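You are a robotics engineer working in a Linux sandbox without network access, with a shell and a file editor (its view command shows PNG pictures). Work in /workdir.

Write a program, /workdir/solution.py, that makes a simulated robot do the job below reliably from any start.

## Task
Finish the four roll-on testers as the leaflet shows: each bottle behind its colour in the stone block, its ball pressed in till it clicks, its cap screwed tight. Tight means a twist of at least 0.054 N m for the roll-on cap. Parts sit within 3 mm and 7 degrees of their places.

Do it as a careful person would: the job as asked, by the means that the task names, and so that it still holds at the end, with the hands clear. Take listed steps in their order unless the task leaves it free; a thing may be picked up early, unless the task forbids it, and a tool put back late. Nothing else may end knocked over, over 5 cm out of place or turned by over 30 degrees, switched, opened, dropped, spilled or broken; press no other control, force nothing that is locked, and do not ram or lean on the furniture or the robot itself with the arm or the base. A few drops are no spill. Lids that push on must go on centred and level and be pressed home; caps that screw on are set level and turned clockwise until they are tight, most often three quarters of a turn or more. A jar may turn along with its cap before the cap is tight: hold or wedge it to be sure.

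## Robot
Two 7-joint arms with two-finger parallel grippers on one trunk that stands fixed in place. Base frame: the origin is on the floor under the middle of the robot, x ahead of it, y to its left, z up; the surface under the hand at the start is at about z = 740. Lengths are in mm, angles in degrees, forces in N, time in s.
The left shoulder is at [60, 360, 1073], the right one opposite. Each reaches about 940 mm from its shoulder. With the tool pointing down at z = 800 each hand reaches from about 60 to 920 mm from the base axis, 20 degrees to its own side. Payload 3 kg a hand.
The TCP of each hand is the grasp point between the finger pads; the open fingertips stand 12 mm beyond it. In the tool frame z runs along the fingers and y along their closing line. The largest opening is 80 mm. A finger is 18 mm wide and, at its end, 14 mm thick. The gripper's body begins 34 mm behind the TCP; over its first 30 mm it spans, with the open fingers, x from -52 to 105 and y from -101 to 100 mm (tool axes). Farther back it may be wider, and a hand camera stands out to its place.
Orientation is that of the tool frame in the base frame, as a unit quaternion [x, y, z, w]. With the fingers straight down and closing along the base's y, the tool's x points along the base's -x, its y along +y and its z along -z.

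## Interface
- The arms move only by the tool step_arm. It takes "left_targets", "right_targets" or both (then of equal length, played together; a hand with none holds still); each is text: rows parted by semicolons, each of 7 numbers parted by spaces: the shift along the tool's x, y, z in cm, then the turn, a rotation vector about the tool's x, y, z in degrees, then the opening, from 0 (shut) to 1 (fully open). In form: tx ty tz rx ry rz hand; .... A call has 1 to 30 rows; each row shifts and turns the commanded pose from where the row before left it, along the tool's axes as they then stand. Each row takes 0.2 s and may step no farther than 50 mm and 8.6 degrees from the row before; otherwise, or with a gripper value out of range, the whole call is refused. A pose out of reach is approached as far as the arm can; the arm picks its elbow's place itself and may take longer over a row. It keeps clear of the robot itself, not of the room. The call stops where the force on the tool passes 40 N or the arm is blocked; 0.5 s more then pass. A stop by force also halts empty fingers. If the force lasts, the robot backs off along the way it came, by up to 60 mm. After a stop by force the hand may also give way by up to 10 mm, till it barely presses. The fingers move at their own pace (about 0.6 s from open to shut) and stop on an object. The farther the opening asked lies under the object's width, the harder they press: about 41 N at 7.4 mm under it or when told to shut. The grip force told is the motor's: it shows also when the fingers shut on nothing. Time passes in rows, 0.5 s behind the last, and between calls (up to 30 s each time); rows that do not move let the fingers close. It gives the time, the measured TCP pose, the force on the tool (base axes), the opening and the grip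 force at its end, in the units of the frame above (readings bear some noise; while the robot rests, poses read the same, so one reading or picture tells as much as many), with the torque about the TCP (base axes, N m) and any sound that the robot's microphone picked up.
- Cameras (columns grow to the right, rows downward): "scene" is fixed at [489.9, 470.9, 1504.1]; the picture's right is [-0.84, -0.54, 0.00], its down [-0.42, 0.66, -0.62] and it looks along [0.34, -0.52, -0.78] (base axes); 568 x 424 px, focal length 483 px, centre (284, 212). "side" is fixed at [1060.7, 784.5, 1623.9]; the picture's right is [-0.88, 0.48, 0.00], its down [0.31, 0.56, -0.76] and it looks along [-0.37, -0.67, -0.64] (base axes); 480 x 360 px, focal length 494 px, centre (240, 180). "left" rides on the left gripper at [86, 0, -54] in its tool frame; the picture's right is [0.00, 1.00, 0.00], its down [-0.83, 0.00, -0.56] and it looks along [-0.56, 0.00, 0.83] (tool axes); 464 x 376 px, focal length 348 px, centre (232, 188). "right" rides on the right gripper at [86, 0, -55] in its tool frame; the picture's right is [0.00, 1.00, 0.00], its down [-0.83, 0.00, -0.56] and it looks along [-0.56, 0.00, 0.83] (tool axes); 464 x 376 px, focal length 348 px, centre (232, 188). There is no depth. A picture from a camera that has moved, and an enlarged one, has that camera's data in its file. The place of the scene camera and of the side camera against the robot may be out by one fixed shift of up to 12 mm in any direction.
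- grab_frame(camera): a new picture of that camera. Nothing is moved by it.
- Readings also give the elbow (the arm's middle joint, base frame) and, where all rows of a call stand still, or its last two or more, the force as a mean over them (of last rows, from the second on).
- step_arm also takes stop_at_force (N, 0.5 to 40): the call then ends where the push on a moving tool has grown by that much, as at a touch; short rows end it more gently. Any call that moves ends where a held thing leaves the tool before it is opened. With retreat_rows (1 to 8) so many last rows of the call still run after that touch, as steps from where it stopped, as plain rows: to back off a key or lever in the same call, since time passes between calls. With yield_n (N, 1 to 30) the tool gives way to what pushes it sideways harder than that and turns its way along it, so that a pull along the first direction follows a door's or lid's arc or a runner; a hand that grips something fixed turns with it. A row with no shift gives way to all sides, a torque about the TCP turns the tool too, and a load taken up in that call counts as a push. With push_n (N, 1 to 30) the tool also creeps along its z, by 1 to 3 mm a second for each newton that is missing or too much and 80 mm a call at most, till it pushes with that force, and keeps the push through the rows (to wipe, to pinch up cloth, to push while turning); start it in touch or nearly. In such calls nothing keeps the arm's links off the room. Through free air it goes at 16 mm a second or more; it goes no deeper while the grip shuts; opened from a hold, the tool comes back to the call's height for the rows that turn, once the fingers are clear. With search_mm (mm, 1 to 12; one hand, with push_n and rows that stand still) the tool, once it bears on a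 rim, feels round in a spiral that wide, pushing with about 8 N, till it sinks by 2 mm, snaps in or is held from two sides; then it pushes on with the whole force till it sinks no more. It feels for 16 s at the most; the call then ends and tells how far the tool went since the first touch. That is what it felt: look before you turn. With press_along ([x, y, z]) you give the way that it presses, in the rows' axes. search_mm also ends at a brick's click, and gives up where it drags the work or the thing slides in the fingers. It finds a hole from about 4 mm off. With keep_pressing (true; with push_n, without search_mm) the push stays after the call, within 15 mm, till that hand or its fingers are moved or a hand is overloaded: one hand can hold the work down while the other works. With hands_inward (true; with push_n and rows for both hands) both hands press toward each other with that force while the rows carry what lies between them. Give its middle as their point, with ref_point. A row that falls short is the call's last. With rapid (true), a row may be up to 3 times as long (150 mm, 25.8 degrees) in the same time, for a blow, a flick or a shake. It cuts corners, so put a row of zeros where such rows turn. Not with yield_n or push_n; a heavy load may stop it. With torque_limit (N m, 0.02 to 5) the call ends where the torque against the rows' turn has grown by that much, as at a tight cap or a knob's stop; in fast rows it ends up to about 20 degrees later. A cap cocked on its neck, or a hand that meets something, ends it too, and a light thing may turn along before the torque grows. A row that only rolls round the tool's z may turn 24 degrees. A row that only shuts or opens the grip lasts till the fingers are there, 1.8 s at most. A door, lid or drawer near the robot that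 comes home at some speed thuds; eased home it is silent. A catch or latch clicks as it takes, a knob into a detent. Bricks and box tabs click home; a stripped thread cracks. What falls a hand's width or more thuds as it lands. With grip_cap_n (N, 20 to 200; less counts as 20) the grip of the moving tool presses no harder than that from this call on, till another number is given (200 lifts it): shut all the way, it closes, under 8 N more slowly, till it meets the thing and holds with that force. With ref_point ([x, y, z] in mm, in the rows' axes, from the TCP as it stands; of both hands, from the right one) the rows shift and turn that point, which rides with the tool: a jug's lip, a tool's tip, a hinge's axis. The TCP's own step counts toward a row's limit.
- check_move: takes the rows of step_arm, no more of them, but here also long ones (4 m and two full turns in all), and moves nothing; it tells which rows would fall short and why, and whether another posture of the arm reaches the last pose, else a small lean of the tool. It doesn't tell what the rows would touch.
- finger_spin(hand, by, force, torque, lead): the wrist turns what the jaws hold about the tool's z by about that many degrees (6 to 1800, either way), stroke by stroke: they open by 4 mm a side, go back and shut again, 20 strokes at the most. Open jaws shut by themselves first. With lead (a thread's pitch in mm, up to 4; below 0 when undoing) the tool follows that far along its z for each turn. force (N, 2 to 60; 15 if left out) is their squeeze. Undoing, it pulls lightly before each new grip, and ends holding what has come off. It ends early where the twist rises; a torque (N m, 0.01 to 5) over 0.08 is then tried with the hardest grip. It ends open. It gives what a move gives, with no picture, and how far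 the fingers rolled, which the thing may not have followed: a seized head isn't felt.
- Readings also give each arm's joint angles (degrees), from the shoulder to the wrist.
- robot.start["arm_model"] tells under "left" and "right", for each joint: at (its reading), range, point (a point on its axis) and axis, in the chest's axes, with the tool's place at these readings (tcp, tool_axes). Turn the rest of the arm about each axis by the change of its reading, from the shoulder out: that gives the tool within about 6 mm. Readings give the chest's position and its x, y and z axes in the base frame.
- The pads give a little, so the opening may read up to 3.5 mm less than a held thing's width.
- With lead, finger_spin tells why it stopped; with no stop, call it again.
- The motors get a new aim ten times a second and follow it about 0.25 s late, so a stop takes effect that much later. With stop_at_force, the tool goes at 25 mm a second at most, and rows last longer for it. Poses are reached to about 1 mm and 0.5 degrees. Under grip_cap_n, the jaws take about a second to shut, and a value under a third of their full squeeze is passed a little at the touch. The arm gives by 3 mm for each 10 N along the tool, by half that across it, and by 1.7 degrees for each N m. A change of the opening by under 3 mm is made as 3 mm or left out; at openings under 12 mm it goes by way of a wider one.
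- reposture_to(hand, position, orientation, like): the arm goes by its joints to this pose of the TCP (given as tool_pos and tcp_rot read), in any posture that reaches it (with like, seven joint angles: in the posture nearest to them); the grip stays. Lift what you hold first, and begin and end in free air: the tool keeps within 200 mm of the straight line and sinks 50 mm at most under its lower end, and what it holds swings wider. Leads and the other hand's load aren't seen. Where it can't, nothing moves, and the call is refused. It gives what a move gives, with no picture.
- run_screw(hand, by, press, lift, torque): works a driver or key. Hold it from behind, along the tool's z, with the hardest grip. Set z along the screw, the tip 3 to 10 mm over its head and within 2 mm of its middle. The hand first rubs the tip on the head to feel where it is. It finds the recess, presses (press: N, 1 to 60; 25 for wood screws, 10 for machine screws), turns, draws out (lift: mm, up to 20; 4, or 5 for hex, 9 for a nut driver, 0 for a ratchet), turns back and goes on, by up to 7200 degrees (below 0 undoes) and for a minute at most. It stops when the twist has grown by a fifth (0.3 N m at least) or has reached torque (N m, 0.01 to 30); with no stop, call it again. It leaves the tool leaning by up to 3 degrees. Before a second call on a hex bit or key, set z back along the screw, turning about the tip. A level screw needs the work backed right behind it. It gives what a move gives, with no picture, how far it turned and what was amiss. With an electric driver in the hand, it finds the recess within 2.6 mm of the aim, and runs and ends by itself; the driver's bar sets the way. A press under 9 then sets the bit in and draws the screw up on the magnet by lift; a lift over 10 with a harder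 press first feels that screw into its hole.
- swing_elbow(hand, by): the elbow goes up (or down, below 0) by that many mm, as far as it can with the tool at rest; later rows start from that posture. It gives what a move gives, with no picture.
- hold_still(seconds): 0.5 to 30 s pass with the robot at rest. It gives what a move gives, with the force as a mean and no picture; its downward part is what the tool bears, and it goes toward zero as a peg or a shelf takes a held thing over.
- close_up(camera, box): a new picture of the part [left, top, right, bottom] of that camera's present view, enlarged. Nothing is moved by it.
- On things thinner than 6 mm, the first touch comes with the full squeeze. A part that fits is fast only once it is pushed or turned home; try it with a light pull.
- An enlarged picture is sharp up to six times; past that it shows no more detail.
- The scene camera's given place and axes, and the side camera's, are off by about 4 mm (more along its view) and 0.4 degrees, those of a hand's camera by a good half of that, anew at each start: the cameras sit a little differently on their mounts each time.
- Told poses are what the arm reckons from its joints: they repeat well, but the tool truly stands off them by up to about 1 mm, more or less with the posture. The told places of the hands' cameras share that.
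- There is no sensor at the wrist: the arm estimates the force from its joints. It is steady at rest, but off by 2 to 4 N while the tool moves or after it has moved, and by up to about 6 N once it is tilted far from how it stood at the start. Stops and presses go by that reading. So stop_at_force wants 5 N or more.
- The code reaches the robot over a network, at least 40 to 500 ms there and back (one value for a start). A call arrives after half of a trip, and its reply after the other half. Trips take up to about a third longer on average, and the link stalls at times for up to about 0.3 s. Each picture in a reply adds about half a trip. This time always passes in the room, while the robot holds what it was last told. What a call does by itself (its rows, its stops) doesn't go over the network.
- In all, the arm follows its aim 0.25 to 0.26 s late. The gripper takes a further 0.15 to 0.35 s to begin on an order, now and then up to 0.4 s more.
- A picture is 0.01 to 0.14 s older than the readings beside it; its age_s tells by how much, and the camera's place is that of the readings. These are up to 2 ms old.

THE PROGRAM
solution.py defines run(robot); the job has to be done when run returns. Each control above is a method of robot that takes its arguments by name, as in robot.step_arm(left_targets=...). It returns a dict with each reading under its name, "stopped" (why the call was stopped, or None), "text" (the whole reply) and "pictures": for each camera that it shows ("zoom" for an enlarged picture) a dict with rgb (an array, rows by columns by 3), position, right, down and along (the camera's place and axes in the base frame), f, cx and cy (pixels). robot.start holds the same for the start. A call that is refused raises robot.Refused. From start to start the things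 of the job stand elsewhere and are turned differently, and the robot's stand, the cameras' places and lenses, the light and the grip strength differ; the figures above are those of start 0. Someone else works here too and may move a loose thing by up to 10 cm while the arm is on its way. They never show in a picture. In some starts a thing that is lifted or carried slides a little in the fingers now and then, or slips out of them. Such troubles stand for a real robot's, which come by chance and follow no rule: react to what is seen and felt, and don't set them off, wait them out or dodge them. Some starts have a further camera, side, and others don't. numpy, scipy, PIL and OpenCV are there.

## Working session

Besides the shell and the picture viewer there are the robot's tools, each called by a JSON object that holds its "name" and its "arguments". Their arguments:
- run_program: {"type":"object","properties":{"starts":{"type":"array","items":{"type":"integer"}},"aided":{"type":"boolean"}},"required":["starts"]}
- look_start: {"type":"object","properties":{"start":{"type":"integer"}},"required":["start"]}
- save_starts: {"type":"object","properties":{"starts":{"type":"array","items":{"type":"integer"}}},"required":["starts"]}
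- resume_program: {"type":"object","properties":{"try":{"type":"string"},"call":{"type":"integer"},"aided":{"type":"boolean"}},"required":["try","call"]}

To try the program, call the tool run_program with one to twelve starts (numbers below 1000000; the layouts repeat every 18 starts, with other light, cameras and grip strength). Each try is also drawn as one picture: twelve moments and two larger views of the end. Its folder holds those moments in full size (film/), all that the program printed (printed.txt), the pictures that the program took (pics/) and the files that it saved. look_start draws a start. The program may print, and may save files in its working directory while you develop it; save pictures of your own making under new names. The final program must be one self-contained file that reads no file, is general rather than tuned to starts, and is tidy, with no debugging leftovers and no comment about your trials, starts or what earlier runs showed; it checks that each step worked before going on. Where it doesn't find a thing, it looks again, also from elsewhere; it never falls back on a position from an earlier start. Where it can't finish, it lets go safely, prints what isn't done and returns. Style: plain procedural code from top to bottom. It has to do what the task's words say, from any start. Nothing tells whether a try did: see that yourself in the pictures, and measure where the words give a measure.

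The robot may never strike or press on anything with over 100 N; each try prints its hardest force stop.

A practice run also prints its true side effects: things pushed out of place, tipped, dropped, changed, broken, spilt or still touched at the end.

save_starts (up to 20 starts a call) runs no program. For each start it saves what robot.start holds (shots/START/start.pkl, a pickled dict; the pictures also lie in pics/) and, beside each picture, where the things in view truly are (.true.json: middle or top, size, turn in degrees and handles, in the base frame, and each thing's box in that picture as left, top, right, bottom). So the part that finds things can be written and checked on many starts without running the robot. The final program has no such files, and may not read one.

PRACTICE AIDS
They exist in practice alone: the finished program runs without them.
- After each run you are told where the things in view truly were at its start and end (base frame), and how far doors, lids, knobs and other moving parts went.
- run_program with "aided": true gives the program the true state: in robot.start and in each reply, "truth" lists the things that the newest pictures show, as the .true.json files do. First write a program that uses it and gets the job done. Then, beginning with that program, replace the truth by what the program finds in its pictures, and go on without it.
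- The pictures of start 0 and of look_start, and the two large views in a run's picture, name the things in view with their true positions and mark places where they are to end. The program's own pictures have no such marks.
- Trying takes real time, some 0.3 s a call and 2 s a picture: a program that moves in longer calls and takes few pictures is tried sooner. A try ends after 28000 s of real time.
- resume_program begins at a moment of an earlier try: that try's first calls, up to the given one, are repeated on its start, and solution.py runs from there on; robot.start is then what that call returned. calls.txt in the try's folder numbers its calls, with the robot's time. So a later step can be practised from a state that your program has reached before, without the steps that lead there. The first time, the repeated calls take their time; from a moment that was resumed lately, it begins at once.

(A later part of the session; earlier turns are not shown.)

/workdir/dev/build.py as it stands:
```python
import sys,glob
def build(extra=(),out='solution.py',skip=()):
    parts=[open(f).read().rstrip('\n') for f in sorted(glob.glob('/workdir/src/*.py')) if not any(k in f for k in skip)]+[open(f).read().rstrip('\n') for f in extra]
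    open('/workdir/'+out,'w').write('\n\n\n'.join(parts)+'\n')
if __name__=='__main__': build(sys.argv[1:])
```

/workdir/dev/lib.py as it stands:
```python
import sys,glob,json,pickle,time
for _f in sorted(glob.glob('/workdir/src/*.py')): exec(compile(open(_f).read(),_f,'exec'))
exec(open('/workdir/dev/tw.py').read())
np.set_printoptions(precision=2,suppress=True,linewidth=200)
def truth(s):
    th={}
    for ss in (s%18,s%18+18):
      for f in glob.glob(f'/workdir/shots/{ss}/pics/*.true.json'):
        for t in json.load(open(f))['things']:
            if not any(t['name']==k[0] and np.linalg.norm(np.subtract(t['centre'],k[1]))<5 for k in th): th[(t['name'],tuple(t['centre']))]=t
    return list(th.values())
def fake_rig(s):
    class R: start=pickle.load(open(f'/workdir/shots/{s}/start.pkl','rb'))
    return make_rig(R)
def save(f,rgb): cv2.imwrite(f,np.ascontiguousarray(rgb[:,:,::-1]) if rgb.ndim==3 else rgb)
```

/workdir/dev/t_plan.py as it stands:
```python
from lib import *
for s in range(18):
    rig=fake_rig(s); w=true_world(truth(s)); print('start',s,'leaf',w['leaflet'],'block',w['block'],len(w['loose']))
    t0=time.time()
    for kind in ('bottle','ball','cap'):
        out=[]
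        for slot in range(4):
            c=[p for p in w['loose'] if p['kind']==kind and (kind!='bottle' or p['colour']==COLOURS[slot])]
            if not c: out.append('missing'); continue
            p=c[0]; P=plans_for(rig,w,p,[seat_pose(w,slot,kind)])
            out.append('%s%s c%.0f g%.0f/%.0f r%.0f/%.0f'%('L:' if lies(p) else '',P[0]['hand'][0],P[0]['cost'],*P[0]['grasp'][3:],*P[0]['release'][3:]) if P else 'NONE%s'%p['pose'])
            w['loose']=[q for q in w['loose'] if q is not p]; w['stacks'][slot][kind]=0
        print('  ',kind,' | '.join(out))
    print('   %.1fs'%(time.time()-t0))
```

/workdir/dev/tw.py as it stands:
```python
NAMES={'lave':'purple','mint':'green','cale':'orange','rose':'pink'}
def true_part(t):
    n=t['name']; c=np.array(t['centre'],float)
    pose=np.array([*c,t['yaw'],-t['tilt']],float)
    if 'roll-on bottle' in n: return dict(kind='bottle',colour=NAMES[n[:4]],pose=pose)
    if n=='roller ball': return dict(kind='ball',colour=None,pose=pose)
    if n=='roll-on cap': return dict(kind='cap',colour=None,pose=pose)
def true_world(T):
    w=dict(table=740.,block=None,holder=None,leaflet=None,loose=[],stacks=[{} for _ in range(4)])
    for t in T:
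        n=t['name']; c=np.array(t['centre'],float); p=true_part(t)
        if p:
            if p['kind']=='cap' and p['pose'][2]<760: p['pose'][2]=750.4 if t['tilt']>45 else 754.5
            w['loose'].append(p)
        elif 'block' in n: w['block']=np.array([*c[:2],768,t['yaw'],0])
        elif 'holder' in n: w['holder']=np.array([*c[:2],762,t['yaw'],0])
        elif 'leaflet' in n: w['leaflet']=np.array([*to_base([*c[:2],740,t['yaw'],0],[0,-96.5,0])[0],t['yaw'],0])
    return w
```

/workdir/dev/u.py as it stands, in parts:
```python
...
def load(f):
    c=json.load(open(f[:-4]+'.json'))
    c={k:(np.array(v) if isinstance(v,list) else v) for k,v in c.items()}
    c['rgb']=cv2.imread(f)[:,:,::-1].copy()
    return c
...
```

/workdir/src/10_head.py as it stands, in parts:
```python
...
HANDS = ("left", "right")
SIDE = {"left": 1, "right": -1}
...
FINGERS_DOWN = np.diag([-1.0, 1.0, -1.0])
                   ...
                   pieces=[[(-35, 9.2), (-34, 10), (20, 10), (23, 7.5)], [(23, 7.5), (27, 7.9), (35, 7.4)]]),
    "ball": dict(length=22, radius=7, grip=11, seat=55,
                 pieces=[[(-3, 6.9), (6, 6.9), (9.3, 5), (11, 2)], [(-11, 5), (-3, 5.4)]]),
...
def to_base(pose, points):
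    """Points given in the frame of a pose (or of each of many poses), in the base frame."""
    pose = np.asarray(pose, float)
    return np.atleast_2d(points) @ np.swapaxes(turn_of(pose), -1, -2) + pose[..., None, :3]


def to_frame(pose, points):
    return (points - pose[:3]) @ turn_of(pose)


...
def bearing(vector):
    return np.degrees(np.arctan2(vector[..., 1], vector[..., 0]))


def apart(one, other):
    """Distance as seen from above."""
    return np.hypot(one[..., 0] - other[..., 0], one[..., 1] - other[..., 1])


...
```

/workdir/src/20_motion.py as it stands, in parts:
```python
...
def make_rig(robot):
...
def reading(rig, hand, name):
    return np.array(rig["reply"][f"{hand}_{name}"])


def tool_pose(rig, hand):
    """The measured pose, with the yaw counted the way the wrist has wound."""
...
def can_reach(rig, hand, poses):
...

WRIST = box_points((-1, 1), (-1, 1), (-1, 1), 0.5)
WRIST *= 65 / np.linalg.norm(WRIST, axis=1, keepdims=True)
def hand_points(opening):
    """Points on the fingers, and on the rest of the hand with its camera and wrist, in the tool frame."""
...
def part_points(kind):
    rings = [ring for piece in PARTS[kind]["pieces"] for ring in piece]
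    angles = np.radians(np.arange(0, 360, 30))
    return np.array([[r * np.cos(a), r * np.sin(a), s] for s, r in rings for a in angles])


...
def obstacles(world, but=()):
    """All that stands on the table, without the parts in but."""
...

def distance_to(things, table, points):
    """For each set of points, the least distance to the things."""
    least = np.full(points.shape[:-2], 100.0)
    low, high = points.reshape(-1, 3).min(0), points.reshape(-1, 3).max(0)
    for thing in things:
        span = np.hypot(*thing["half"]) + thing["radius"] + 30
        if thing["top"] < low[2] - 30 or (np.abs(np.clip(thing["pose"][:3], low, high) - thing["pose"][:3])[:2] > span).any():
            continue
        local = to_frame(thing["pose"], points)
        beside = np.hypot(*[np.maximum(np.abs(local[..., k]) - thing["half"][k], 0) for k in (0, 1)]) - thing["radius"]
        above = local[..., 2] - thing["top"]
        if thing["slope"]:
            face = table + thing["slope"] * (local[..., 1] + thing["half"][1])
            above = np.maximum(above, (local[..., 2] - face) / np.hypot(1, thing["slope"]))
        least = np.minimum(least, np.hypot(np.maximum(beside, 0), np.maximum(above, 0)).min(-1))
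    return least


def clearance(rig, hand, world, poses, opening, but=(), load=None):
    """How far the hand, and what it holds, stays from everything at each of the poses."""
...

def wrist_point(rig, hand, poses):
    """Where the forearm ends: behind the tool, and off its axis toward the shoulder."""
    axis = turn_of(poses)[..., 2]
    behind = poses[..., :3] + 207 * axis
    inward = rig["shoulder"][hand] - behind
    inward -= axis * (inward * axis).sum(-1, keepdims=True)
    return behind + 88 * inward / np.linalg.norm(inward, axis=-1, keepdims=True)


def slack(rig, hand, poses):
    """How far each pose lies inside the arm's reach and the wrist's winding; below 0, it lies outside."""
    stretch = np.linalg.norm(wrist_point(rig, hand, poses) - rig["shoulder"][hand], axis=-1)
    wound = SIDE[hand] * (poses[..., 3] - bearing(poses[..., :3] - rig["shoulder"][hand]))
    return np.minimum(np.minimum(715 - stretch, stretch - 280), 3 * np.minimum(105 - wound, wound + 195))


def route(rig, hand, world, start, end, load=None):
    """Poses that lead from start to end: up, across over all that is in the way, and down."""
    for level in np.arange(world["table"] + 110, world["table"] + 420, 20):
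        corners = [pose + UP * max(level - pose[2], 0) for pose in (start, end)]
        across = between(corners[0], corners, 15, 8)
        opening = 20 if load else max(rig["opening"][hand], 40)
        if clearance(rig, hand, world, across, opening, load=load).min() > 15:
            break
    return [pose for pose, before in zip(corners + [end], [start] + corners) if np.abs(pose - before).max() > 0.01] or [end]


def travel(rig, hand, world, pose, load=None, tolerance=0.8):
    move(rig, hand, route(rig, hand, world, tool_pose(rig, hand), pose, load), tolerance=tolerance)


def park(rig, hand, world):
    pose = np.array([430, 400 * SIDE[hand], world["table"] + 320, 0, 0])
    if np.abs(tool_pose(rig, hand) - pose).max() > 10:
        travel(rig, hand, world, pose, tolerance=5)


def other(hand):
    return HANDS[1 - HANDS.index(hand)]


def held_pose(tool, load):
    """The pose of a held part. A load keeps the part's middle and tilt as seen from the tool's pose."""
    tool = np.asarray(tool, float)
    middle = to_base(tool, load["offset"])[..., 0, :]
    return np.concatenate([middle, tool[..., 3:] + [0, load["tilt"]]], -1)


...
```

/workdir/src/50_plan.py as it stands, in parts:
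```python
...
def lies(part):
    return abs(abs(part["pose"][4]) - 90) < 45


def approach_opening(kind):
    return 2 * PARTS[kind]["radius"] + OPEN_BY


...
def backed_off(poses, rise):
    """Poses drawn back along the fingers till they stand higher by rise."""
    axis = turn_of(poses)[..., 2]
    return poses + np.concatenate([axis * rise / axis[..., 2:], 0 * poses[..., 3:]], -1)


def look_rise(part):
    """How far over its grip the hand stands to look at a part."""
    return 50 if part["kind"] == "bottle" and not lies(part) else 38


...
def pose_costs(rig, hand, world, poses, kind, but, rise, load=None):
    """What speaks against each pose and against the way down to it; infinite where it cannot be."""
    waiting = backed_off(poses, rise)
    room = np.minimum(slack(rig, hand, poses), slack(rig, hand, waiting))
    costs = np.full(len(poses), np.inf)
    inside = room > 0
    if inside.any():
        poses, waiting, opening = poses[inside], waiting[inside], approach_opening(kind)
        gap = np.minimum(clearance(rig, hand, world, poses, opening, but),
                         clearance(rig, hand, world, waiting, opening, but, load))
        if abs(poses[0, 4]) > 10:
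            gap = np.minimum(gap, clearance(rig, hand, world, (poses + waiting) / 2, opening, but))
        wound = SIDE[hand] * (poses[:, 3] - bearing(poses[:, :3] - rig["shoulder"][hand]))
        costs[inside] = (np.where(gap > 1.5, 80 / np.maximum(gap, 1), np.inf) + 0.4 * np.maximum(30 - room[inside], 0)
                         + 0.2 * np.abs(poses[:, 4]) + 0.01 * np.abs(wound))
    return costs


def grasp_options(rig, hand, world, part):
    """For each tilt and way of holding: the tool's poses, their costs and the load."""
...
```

```bash
cd /workdir && python3 - <<'E'
s=open('src/20_motion.py').read()
old=s[s.index("def distance_to("):s.index("def wrist_point(")]
new='''def distance_to(thing, table, points):
    """For each set of points, the least distance to an obstacle, as far as FAR."""
    low, high = points.min((0, 1)), points.max((0, 1))
    span = np.hypot(*thing["half"]) + thing["radius"] + FAR
    if thing["top"] + FAR < low[2] or apart(np.clip(thing["pose"][:3], low, high), thing["pose"]) > span:
        return np.full(len(points), FAR)
    local = to_frame(thing["pose"], points)
    beside = np.hypot(*[np.maximum(np.abs(local[..., k]) - thing["half"][k], 0) for k in (0, 1)]) - thing["radius"]
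    above = local[..., 2] - thing["top"]
    if thing["slope"]:
        face = table + thing["slope"] * (local[..., 1] + thing["half"][1])
        above = np.maximum(above, (local[..., 2] - face) / np.hypot(1, thing["slope"]))
    return np.minimum(np.hypot(np.maximum(beside, 0), np.maximum(above, 0)).min(1), FAR)


def clearances(rig, hand, world, poses, opening, but=(), load=None):
    """How far the hand, with what it holds, stays from the table and each obstacle (columns) at each pose (rows)."""
    poses = np.atleast_2d(poses)
    fingers, rest = [to_base(poses, points @ FINGERS_DOWN) for points in hand_points(opening)]
    rest = np.concatenate([rest, wrist_point(rig, hand, poses)[:, None] + WRIST], 1)
    if load is not None:
        rest = np.concatenate([rest, to_base(held_pose(poses, load), part_points(load["kind"]))], 1)
    gaps = [np.minimum(distance_to(thing, world["table"], fingers), distance_to(thing, world["table"], rest) * 0.7)
            for thing in obstacles(world, but)]
    return np.column_stack(gaps + [(rest[..., 2].min(1) - world["table"]) * 0.7])


'''
s=s.replace(old,new)
s=s.replace("WRIST = box_points","FAR = 40.0\nWRIST = box_points")
s=s.replace("if clearance(rig, hand, world, across, opening, load=load).min() > 15:","if clearances(rig, hand, world, across, opening, load=load).min() > 12:")
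open('src/20_motion.py','w').write(s)
s=open('src/50_plan.py').read()
old=s[s.index("        gap = np.minimum(clearance(rig"):s.index("    return costs\n")]
new='''        gaps = np.minimum(clearances(rig, hand, world, poses, opening, but),
                          clearances(rig, hand, world, waiting, opening, but, load))
        if abs(poses[0, 4]) > 10:
            gaps = np.minimum(gaps, clearances(rig, hand, world, (poses + waiting) / 2, opening, but))
        tight = np.where(gaps > 1.8, 3 * np.maximum(20 / np.maximum(gaps, 1) - 1, 0), np.inf).sum(1)
        wound = SIDE[hand] * (poses[:, 3] - bearing(poses[:, :3] - rig["shoulder"][hand]))
        costs[inside] = (tight + 0.4 * np.maximum(30 - room[inside], 0) + 0.01 * np.abs(wound)
                         + 0.15 * np.abs(poses[:, 4]) + 0.003 * poses[:, 4] ** 2)
'''
s=s.replace(old,new)
open('src/50_plan.py','w').write(s)
E
sed -i 's/grip=11, seat=55,/grip=11.3, seat=55.5,/' src/10_head.py
cat > dev/d2.py <<'E'
import pickle
LOG=[]
def keep(rig,hand,tag,r,cam,**k):
    LOG.append(dict(tag=tag,hand=hand,pic=r['pictures'][cam],truth=r['truth'],tool=tool_pose(rig,hand),opening=float(reading(rig,hand,'opening')),**k))
    return r
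def snap(rig,hand,tag,**k): return keep(rig,hand,tag,rig['robot'].grab_frame(camera=hand),hand,**k)
def run(robot):
    rig=make_rig(robot); T={}
    w=true_world([])
    for h in HANDS[::-1]:
        park(rig,other(h),w)
        for tag,p in(('B',[600,150,1080,0,-22]),('A',[460,190,1080,0,0])):
            travel(rig,h,w,np.array(p)*[1,SIDE[h],1,1,1],tolerance=5)
            for t in snap(rig,h,tag)['truth']: T[t['name'],tuple(t['centre'])]=t
    for t in robot.start['truth']: T[t['name'],tuple(t['centre'])]=t
    T=list(T.values()); w=true_world(T); print(w['leaflet'],len(w['loose']))
    for h in HANDS:
        park(rig,other(h),w)
        az=bearing(w['block'][:3]-rig['shoulder'][h])
        for dy,t in((70,0),(0,22),(0,-22),(-80,0),(-160,0)):
            p=np.array([*w['block'][:3],az+SIDE[h]*dy,t]); p=backed_off(p,105*np.cos(np.radians(t)))
            c=clearances(rig,h,w,p,80).min(); sl=slack(rig,h,p)
            if c<10 or sl<0 or not can_reach(rig,h,route(rig,h,w,tool_pose(rig,h),p)): print('skip cal',h,dy,t,c,sl); continue
            travel(rig,h,w,p,tolerance=3); snap(rig,h,'cal')
        kinds=('bottle',) if h=='left' else ('ball','cap')
        parts=[p for p in w['loose'] if p['kind'] in kinds]
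        if h=='right': parts=[p for p in parts if p['kind']=='ball'][:2]+[p for p in parts if p['kind']=='cap']
        for part in parts:
            opts=sorted([(c.min()+(0 if not lies(part) else 0.5*abs(P[0,4]+40)),P[c.argmin()]) for P,c,l in grasp_options(rig,h,w,part)],key=lambda o:o[0])
            for c,g in opts[:4]:
                look=backed_off(g,look_rise(part))
                if can_reach(rig,h,route(rig,h,w,tool_pose(rig,h),look)+[g]): break
                print('  cannot',g,rig['robot'] and '')
            else: print('skip',part); continue
            rig['opening'][h]=approach_opening(part['kind'])
            try: travel(rig,h,w,look)
            except Trouble as e: print('TROUBLE',e); continue
            print(part['kind'],np.round(g,1),'miss',np.round(tool_pose(rig,h)-look,1),rig['reply'][h+'_joint angles'])
            c=snap(rig,h,'look',part=part)['pictures'][h]
            if part['kind']=='cap':
                d=part['pose'][:3]-c['position']; u=c['cx']+c['f']*(d@c['right'])/(d@c['along']); v=c['cy']+c['f']*(d@c['down'])/(d@c['along'])
                u=np.clip(u,80,384); v=np.clip(v,65,311)
                keep(rig,h,'zoom',robot.close_up(camera=h,box=[int(u-80),int(v-65),int(u+80),int(v+65)]),'zoom',part=part)
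        rig['opening'][h]=80
    park(rig,'right',w)
    pickle.dump(dict(log=LOG,things=T),open('data.pkl','wb'))
E
cd dev && python3 t_plan.py | grep -E "start|cap" ; cd .. ; python3 dev/build.py dev/tw.py dev/d2.py
```

```text
start 0 leaf None block [747. -18. 768. 163.   0.] 12
   cap r c10 g75/16 r15/16 | r c2 g15/0 r15/0 | NONE[602.   21.  750.4 -34.  -90. ] | L:l c30 g-116/-35 r-45/55
start 1 leaf [730.5  85.  740.  -90.    0. ] block [611.  34. 768.  65.   0.] 12
   cap r c2 g30/0 r30/0 | r c3 g135/0 r45/0 | NONE[504.  -39.  750.4  -6.  -90. ] | L:r c57 g-62/-35 r-45/55
start 2 leaf None block [659. -34. 768.  10.   0.] 12
   cap r c5 g105/0 r30/0 | r c0 g30/0 r30/0 | L:r c87 g99/-35 r105/55 | r c0 g15/0 r15/0
start 3 leaf [757.03  87.09 740.   -96.     0.  ] block [572.   5. 768.   4.   0.] 12
   cap r c4 g135/0 r30/0 | r c1 g75/0 r30/0 | r c0 g30/0 r30/0 | NONE[ 540.  -208.   750.4 -110.   -90. ]
start 4 leaf [843.22  89.24 740.   -83.     0.  ] block [642.  69. 768. -63.   0.] 12
   cap l c0 g-30/0 r-30/0 | r c1 g30/0 r90/0 | L:r c80 g88/25 r210/-65 | r c1 g45/0 r90/0
start 5 leaf None block [572.  31. 768. 159.   0.] 12
   cap l c0 g-30/0 r-30/0 | r c1 g0/0 r0/0 | r c1 g15/0 r0/0 | L:r c30 g160/-35 r15/55
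start 6 leaf [765.74  85.73 740.   -94.     0.  ] block [588.  26. 768. -68.   0.] 12
   cap l c1 g-45/0 r-45/0 | L:r c84 g3/-30 r15/60 | L:l c76 g-106/-40 r30/50 | r c1 g30/0 r90/0
start 7 leaf [755.74  52.73 740.   -94.     0.  ] block [599.  65. 768. -20.   0.] 12
   cap L:r c37 g95/-30 r15/60 | l c1 g-30/0 r-30/0 | l c0 g-30/0 r-30/0 | r c1 g0/0 r0/0
start 8 leaf [811.03   1.09 740.   -96.     0.  ] block [ 642.   87.  768. -142.    0.] 12
   cap l c1 g-60/0 r15/0 | r c0 g15/0 r15/0 | NONE[517.  -46.  750.4 -21.  -90. ] | r c0 g30/0 r30/0
start 9 leaf [778.87 -66.59 740.   -95.     0.  ] block [652.  71. 768. -77.   0.] 12
   cap l c0 g-45/0 r-45/0 | l c1 g-15/0 r-45/0 | r c1 g30/0 r75/0 | r c1 g30/0 r75/0
start 10 leaf None block [ 538.  113.  768. -154.    0.] 12
   cap r c4 g90/0 r45/0 | r c0 g30/0 r30/0 | r c0 g45/0 r45/0 | L:r c34 g-67/-35 r45/55
start 11 leaf [ 809.97   82.76  740.   -100.      0.  ] block [566.  32. 768. 160.   0.] 12
   cap r c1 g45/0 r15/0 | r c1 g0/0 r0/0 | r c1 g60/0 r0/0 | r c1 g15/0 r0/0
start 12 leaf [824.51 119.68 740.   -91.     0.  ] block [695. 102. 768.  -4.   0.] 12
   cap NONE[691.  -31.  750.4  -9.  -90. ] | l c0 g-30/0 r-30/0 | l c0 g-30/0 r-30/0 | l c0 g-45/0 r-30/0
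start 13 leaf [ 821.27   76.41  740.   -101.      0.  ] block [579.  17. 768.  40.   0.] 12
   cap L:l c66 g37/-25 r45/65 | r c0 g30/0 r30/0 | r c3 g45/0 r45/0 | r c0 g30/0 r30/0
start 14 leaf None block [739.  43. 768. 168.   0.] 12
   cap L:r c104 g-36/-25 r75/65 | r c4 g30/8 r15/8 | r c1 g60/0 r15/0 | r c0 g15/0 r15/0
start 15 leaf [820.69  -9.1  740.   -81.     0.  ] block [635.  52. 768. -17.   0.] 12
   cap L:l c35 g-18/-30 r0/60 | L:r c49 g160/-50 r135/40 | L:l c92 g-88/-25 r-105/65 | r c0 g15/0 r15/0
start 16 leaf [775.63 -64.05 740.   -87.     0.  ] block [ 636.   21.  768. -123.    0.] 12
   cap r c0 g30/0 r30/0 | L:r c78 g38/25 r150/-65 | L:r c80 g79/25 r150/-65 | r c0 g30/0 r30/0
start 17 leaf [801.32  83.   740.   -70.     0.  ] block [ 606.  -25.  768. -100.    0.] 12
   cap L:r c41 g98/-35 r-45/55 | L:r c51 g-53/-50 r45/40 | r c1 g30/0 r60/0 | r c1 g15/0 r60/0
```

{"name": "run_program", "arguments": {"starts": [1,20,4], "aided": true}}

```text
start 1: the program ran to its end; ended at 113 s after 78 calls; force stops 0; side effects: none; picture: runs/013_start1/film.png
truly, at the start (base frame, mm): stone tester block middle [611.0, 34.0, 754.0], turned 65.0 degrees; lavender roll-on bottle middle [487.0, 150.0, 775.0], turned -132.0 degrees; mint roll-on bottle middle [681.0, 226.0, 775.0], turned -98.0 degrees; calendula roll-on bottle middle [539.0, 206.0, 775.0], turned 115.0 degrees; rose roll-on bottle middle [630.0, 212.0, 775.0], turned -50.0 degrees; roller ball middle [680.0, -151.0, 765.0], turned -86.0 degrees; roll-on cap middle [545.0, -102.0, 754.0], turned -96.0 degrees; roller ball middle [683.0, -196.0, 765.0], turned -86.0 degrees; roll-on cap middle [651.0, -98.0, 754.0], turned -78.0 degrees; roller ball middle [685.0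, -241.0, 765.0], turned -86.0 degrees; roll-on cap middle [504.0, -39.0, 750.0], turned -6.0 degrees; roller ball middle [688.0, -286.0, 765.0], turned -86.0 degrees; roll-on cap middle [598.0, -153.0, 750.0], turned -62.0 degrees; roll-on tester leaflet middle [827.0, 85.0, 873.0], turned -90.0 degrees; roller ball holder middle [684.0, -219.0, 751.0], turned -86.0 degrees
truly, at the end (base frame, mm): stone tester block middle [611.0, 34.0, 754.0], turned 65.0 degrees; lavender roll-on bottle middle [487.0, 150.0, 775.0], turned -132.0 degrees; mint roll-on bottle middle [681.0, 226.0, 775.0], turned -98.0 degrees; calendula roll-on bottle middle [539.0, 206.0, 775.0], turned 115.0 degrees; rose roll-on bottle middle [630.0, 212.0, 775.0], turned -50.0 degrees; roller ball middle [680.0, -151.0, 765.0], turned -86.0 degrees; roll-on cap middle [545.0, -102.0, 754.0], turned -96.0 degrees; roller ball middle [683.0, -196.0, 765.0], turned -86.0 degrees; roll-on cap middle [651.0, -98.0, 754.0], turned -78.0 degrees; roller ball middle [685.0, -241.0, 765.0], turned -86.0 degrees; roll-on cap middle [504.0, -39.0, 750.0], turned -6.0 degrees; roller ball middle [688.0, -286.0, 765.0], turned -86.0 degrees; roll-on cap middle [533.0, -165.0, 750.0], turned 6.0 degrees; roller ball holder middle [684.0, -219.0, 751.0], turned -86.0 degrees
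[730.5  85.  740.  -90.    0. ] 12
bottle [487. 150. 789.  15.   0.] miss [-0.4 -0.3 -0.3 -0.2 -0.3] [5.6, 14.4, 19.1, 141.8, -10.6, 25.2, 48.5]
bottle [681. 226. 789.  15.   0.] miss [0.  0.  0.5 0.1 0. ] [-1.8, 34.2, 14.7, 107.5, -13.3, 40.2, 35.9]
bottle [539. 206. 789.  15.   0.] miss [-0.3  0.1 -0.2  0.1 -0.2] [-1.0, 17.5, 17.5, 136.6, -10.7, 27.1, 40.4]
bottle [630. 212. 789.  15.   0.] miss [-0.2 -0.3  0.5  0.1  0. ] [-0.2, 27.9, 14.7, 118.4, -12.4, 35.3, 38.2]
ball [ 680.  -151.   776.3   60.     0. ] miss [-0.3  0.  -0.3 -0.1 -0.2] [-3.9, 42.1, 24.6, 101.4, -24.3, 42.3, -26.4]
ball [ 683.  -196.   776.3   60.     0. ] miss [ 0.3  0.6  0.2 -0.1 -0. ] [-7.4, 40.2, 23.7, 104.4, -24.0, 40.1, -30.1]
cap [ 545. -102.  765.   30.    0.] miss [-0.4 -0.1  0.   0.3  0.2] [4.7, 29.2, 21.6, 126.0, -22.3, 28.2, 13.3]
cap [651. -98. 765. -30.   0.] miss [-0.1 -0.7 -0.3 -0.1 -0.4] [14.1, 39.5, 10.2, 104.0, -10.1, 37.7, 60.2]
cap [510.5 -39.7 757.4 174.  -35. ] miss [ 0.5 -0.2 -0.2 -0.1  0.2] [12.6, 28.8, 25.7, 130.8, -101.7, 33.7, -46.7]
cap [ 601.1 -158.7  756.3  118.   -15. ] miss [ 0.   0.1 -0.2  0.1 -0.3] [-0.9, 34.7, 24.3, 117.9, -50.1, 38.5, -56.5]

start 20: the program ran to its end; ended at 110 s after 74 calls; force stops 0; side effects: none; picture: runs/013_start20/film.png
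truly, at the start (base frame, mm): stone tester block middle [659.0, -34.0, 754.0], turned 10.0 degrees; lavender roll-on bottle middle [692.0, 174.0, 775.0], turned -111.0 degrees; mint roll-on bottle middle [691.0, 81.0, 775.0], turned -100.0 degrees; calendula roll-on bottle middle [549.0, 161.0, 775.0], turned -78.0 degrees; rose roll-on bottle middle [685.0, 238.0, 775.0], turned -58.0 degrees; roller ball middle [736.0, -173.0, 765.0], turned -91.0 degrees; roll-on cap middle [606.0, -113.0, 754.0], turned -86.0 degrees; roller ball middle [735.0, -218.0, 765.0], turned -91.0 degrees; roll-on cap middle [558.0, -170.0, 754.0], turned -69.0 degrees; roller ball middle [734.0, -263.0, 765.0], turned -91.0 degrees; roll-on cap middle [481.0, -152.0, 750.0], turned 99.0 degrees; roller ball middle [733.0, -308.0, 765.0], turned -91.0 degrees; roll-on cap middle [677.0, -185.0, 754.0], turned -117.0 degrees; sage spray bottle middle [580.0, 511.0, 786.0], turned -90.0 degrees; nettle dropper bottle middle [646.0, 511.0, 791.0], turned -112.0 degrees; ginger pill bottle middle [712.0, 511.0, 775.0], turned -79.0 degrees
truly, at the end (base frame, mm): stone tester block middle [659.0, -34.0, 754.0], turned 10.0 degrees; lavender roll-on bottle middle [692.0, 174.0, 775.0], turned -111.0 degrees; mint roll-on bottle middle [691.0, 81.0, 775.0], turned -100.0 degrees; calendula roll-on bottle middle [549.0, 161.0, 775.0], turned -78.0 degrees; rose roll-on bottle middle [685.0, 238.0, 775.0], turned -58.0 degrees; roller ball middle [736.0, -173.0, 765.0], turned -91.0 degrees; roll-on cap middle [606.0, -113.0, 754.0], turned -86.0 degrees; roller ball middle [735.0, -218.0, 765.0], turned -91.0 degrees; roll-on cap middle [558.0, -170.0, 754.0], turned -69.0 degrees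; roller ball middle [734.0, -263.0, 765.0], turned -91.0 degrees; roll-on cap middle [481.0, -152.0, 750.0], turned 99.0 degrees; roller ball middle [733.0, -308.0, 765.0], turned -91.0 degrees; roll-on cap middle [677.0, -185.0, 754.0], turned -117.0 degrees; sage spray bottle middle [580.0, 511.0, 786.0], turned -90.0 degrees; nettle dropper bottle middle [646.0, 511.0, 791.0], turned -112.0 degrees; hawthorn spray bottle middle [646.0, 577.0, 786.0], turned -68.0 degrees
[841.22304618 -26.82013996 740.         -72.           0.        ] 12
skip cal left 0 -22 28.0 -37.6612064582755
bottle [692. 174. 789. -60.   0.] miss [ 0.6  0.3  0.3 -0.1  0.1] [-10.8, 41.3, 30.3, 100.8, -27.8, 45.4, -27.0]
bottle [691.  81. 789. -45.   0.] miss [ 0.5  0.1 -0.6 -0.  -0.4] [0.2, 45.9, 28.4, 91.7, -26.7, 49.7, -6.0]
bottle [549. 161. 789. -15.   0.] miss [ 0.6  0.4 -0.2 -0.2  0. ] [-5.9, 22.1, 26.4, 131.2, -18.8, 30.2, 19.9]
bottle [685. 238. 789. -60.   0.] miss [-0.2  0.6  0.4  0.3 -0.1] [-17.2, 38.0, 30.3, 106.5, -27.4, 42.9, -31.6]
skip cal right 0 -22 28.0 -2.405441607201965
ball [ 736.  -173.   776.3   60.     0. ] miss [ 0.4  0.5  0.3  0.  -0. ] [-7.9, 50.5, 28.7, 87.9, -29.2, 49.3, -28.6]
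ball [ 735.  -218.   776.3   60.     0. ] miss [ 0.2  0.6 -0.2  0.  -0. ] [-12.7, 48.9, 29.3, 91.4, -29.7, 47.8, -31.4]
cap [ 606. -113.  765.   90.    0.] miss [-0.1  0.2  0.4  0.2 -0.1] [-11.4, 40.1, 35.8, 113.8, -37.9, 38.1, -41.1]
cap [ 558. -170.  765.   15.    0.] miss [-0.6 -0.3  0.2 -0.2 -0.2] [-6.0, 28.0, 24.5, 129.1, -24.6, 27.4, 23.2]
cap [ 480.  -145.6  757.1   99.   -25. ] miss [ 0.2 -0.2 -0.1 -0.1 -0.1] [-0.7, 29.7, 34.6, 129.1, -53.3, 52.1, -23.7]
cap [ 677. -185.  765.    0.    0.] miss [0.1 0.6 0.3 0.2 0.2] [-3.8, 40.5, 20.6, 105.0, -21.7, 38.2, 29.4]

start 4: the program ran to its end; ended at 96 s after 79 calls; force stops 0; side effects: none; picture: runs/013_start4/film.png
truly, at the start (base frame, mm): stone tester block middle [642.0, 69.0, 754.0], turned -63.0 degrees; lavender roll-on bottle middle [535.0, 261.0, 775.0], turned -96.0 degrees; mint roll-on bottle middle [765.0, 143.0, 775.0], turned -107.0 degrees; calendula roll-on bottle middle [512.0, 86.0, 775.0], turned -65.0 degrees; rose roll-on bottle middle [557.0, 308.0, 775.0], turned -22.0 degrees; roller ball middle [767.0, -92.0, 765.0], turned -87.0 degrees; roll-on cap middle [526.0, 18.0, 754.0], turned -77.0 degrees; roller ball middle [770.0, -137.0, 765.0], turned -87.0 degrees; roll-on cap middle [672.0, -165.0, 754.0], turned -60.0 degrees; roller ball middle [773.0, -182.0, 765.0], turned -87.0 degrees; roll-on cap middle [599.0, -124.0, 750.0], turned -92.0 degrees; roller ball middle [775.0, -227.0, 765.0], turned -87.0 degrees; roll-on cap middle [503.0, -104.0, 754.0], turned -61.0 degrees; roller ball holder middle [771.0, -159.0, 751.0], turned -87.0 degrees; roll-on tester leaflet middle [939.0, 101.0, 873.0], turned -83.0 degrees
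truly, at the end (base frame, mm): stone tester block middle [642.0, 69.0, 754.0], turned -63.0 degrees; lavender roll-on bottle middle [535.0, 261.0, 775.0], turned -96.0 degrees; mint roll-on bottle middle [765.0, 143.0, 775.0], turned -107.0 degrees; calendula roll-on bottle middle [512.0, 86.0, 775.0], turned -65.0 degrees; rose roll-on bottle middle [557.0, 308.0, 775.0], turned -22.0 degrees; roller ball middle [767.0, -92.0, 765.0], turned -87.0 degrees; roll-on cap middle [526.0, 18.0, 754.0], turned -77.0 degrees; roller ball middle [770.0, -137.0, 765.0], turned -87.0 degrees; roll-on cap middle [590.0, -196.0, 754.0], turned -73.0 degrees; roller ball middle [773.0, -182.0, 765.0], turned -87.0 degrees; roll-on cap middle [599.0, -124.0, 750.0], turned -92.0 degrees; roller ball middle [775.0, -227.0, 765.0], turned -87.0 degrees; roll-on cap middle [503.0, -104.0, 754.0], turned -61.0 degrees; sage spray bottle middle [530.0, 561.0, 786.0], turned -90.0 degrees
[843.21929637  89.23960836 740.         -83.           0.        ] 12
bottle [535. 261. 789.  60.   0.] miss [-0.1 -0.5 -0.2  0.   0.3] [0.0, 14.8, 11.0, 140.2, -7.0, 25.4, 77.0]
bottle [765. 143. 789. -15.   0.] miss [-0.3 -0.3 -0.1 -0.2 -0.5] [1.3, 52.6, 21.9, 76.5, -21.1, 55.4, 12.4]
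bottle [512.  86. 789. -30.   0.] miss [-0.5 -0.1  0.2 -0.3 -0.1] [-1.5, 23.1, 31.0, 130.8, -23.5, 31.2, 17.6]
bottle [557. 308. 789.  60.   0.] miss [ 0.3  0.   0.2  0.1 -0. ] [-9.0, 16.8, 13.9, 137.2, -8.9, 26.9, 72.4]
skip cal right 0 -22 28.0 -43.59343211450698
ball [767.  -92.  776.3  60.    0. ] miss [ 0.4  0.3 -0.1  0.  -0.3] [3.2, 60.4, 27.0, 68.1, -28.0, 57.9, -26.9]
ball [ 770.  -137.   776.3   60.     0. ] miss [-0.1 -0.5 -0.3  0.1  0.3] [-1.3, 57.5, 26.6, 73.8, -27.0, 54.9, -30.0]
cap [526.  18. 765.  60.   0.] miss [ 0.5 -0.2  0.3 -0.1  0.2] [9.2, 37.7, 29.6, 114.3, -31.1, 35.7, -0.4]
cap [ 672. -165.  765.   15.    0.] miss [ 0.2  0.   0.3  0.3 -0.3] [-0.7, 40.4, 19.4, 104.5, -20.7, 38.9, 15.5]
cap [ 598.8 -130.5  756.8   88.   -20. ] miss [ 0.1  0.4 -0.4 -0.2  0.4] [3.5, 40.6, 26.6, 106.4, -43.0, 55.3, -30.9]
cap [ 503. -104.  765.   30.    0.] miss [ 0.2  0.2 -0.3 -0.2  0.1] [1.8, 25.8, 25.2, 133.3, -25.9, 25.2, 18.7]
```

```bash
cd /workdir && cat > dev/show.py <<'E'
from lib import *
def mont(ims,cols,f='/workdir/view/a.png',scale=1):
    h=max(i.shape[0] for i in ims); w=max(i.shape[1] for i in ims); rows=-(-len(ims)//cols)
    M=np.zeros((rows*h,cols*w,3),np.uint8)
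    for k,i in enumerate(ims): M[k//cols*h:k//cols*h+i.shape[0],k%cols*w:k%cols*w+i.shape[1]]=i
    if scale!=1: M=cv2.resize(M,None,fx=scale,fy=scale,interpolation=cv2.INTER_AREA if scale<1 else cv2.INTER_CUBIC)
    save(f,M)
def data(run): return pickle.load(open(f'/workdir/runs/{run}/data.pkl','rb'))
if __name__=='__main__':
    d=data(sys.argv[1]); tags=sys.argv[2].split(',')
    mont([e['pic']['rgb'] for e in d['log'] if e['tag'] in tags],int(sys.argv[3]),scale=float(sys.argv[4]))
E
cd dev && python3 show.py 013_start1 A,B,cal,look,zoom 6 0.7
```

```text
(no output)
```

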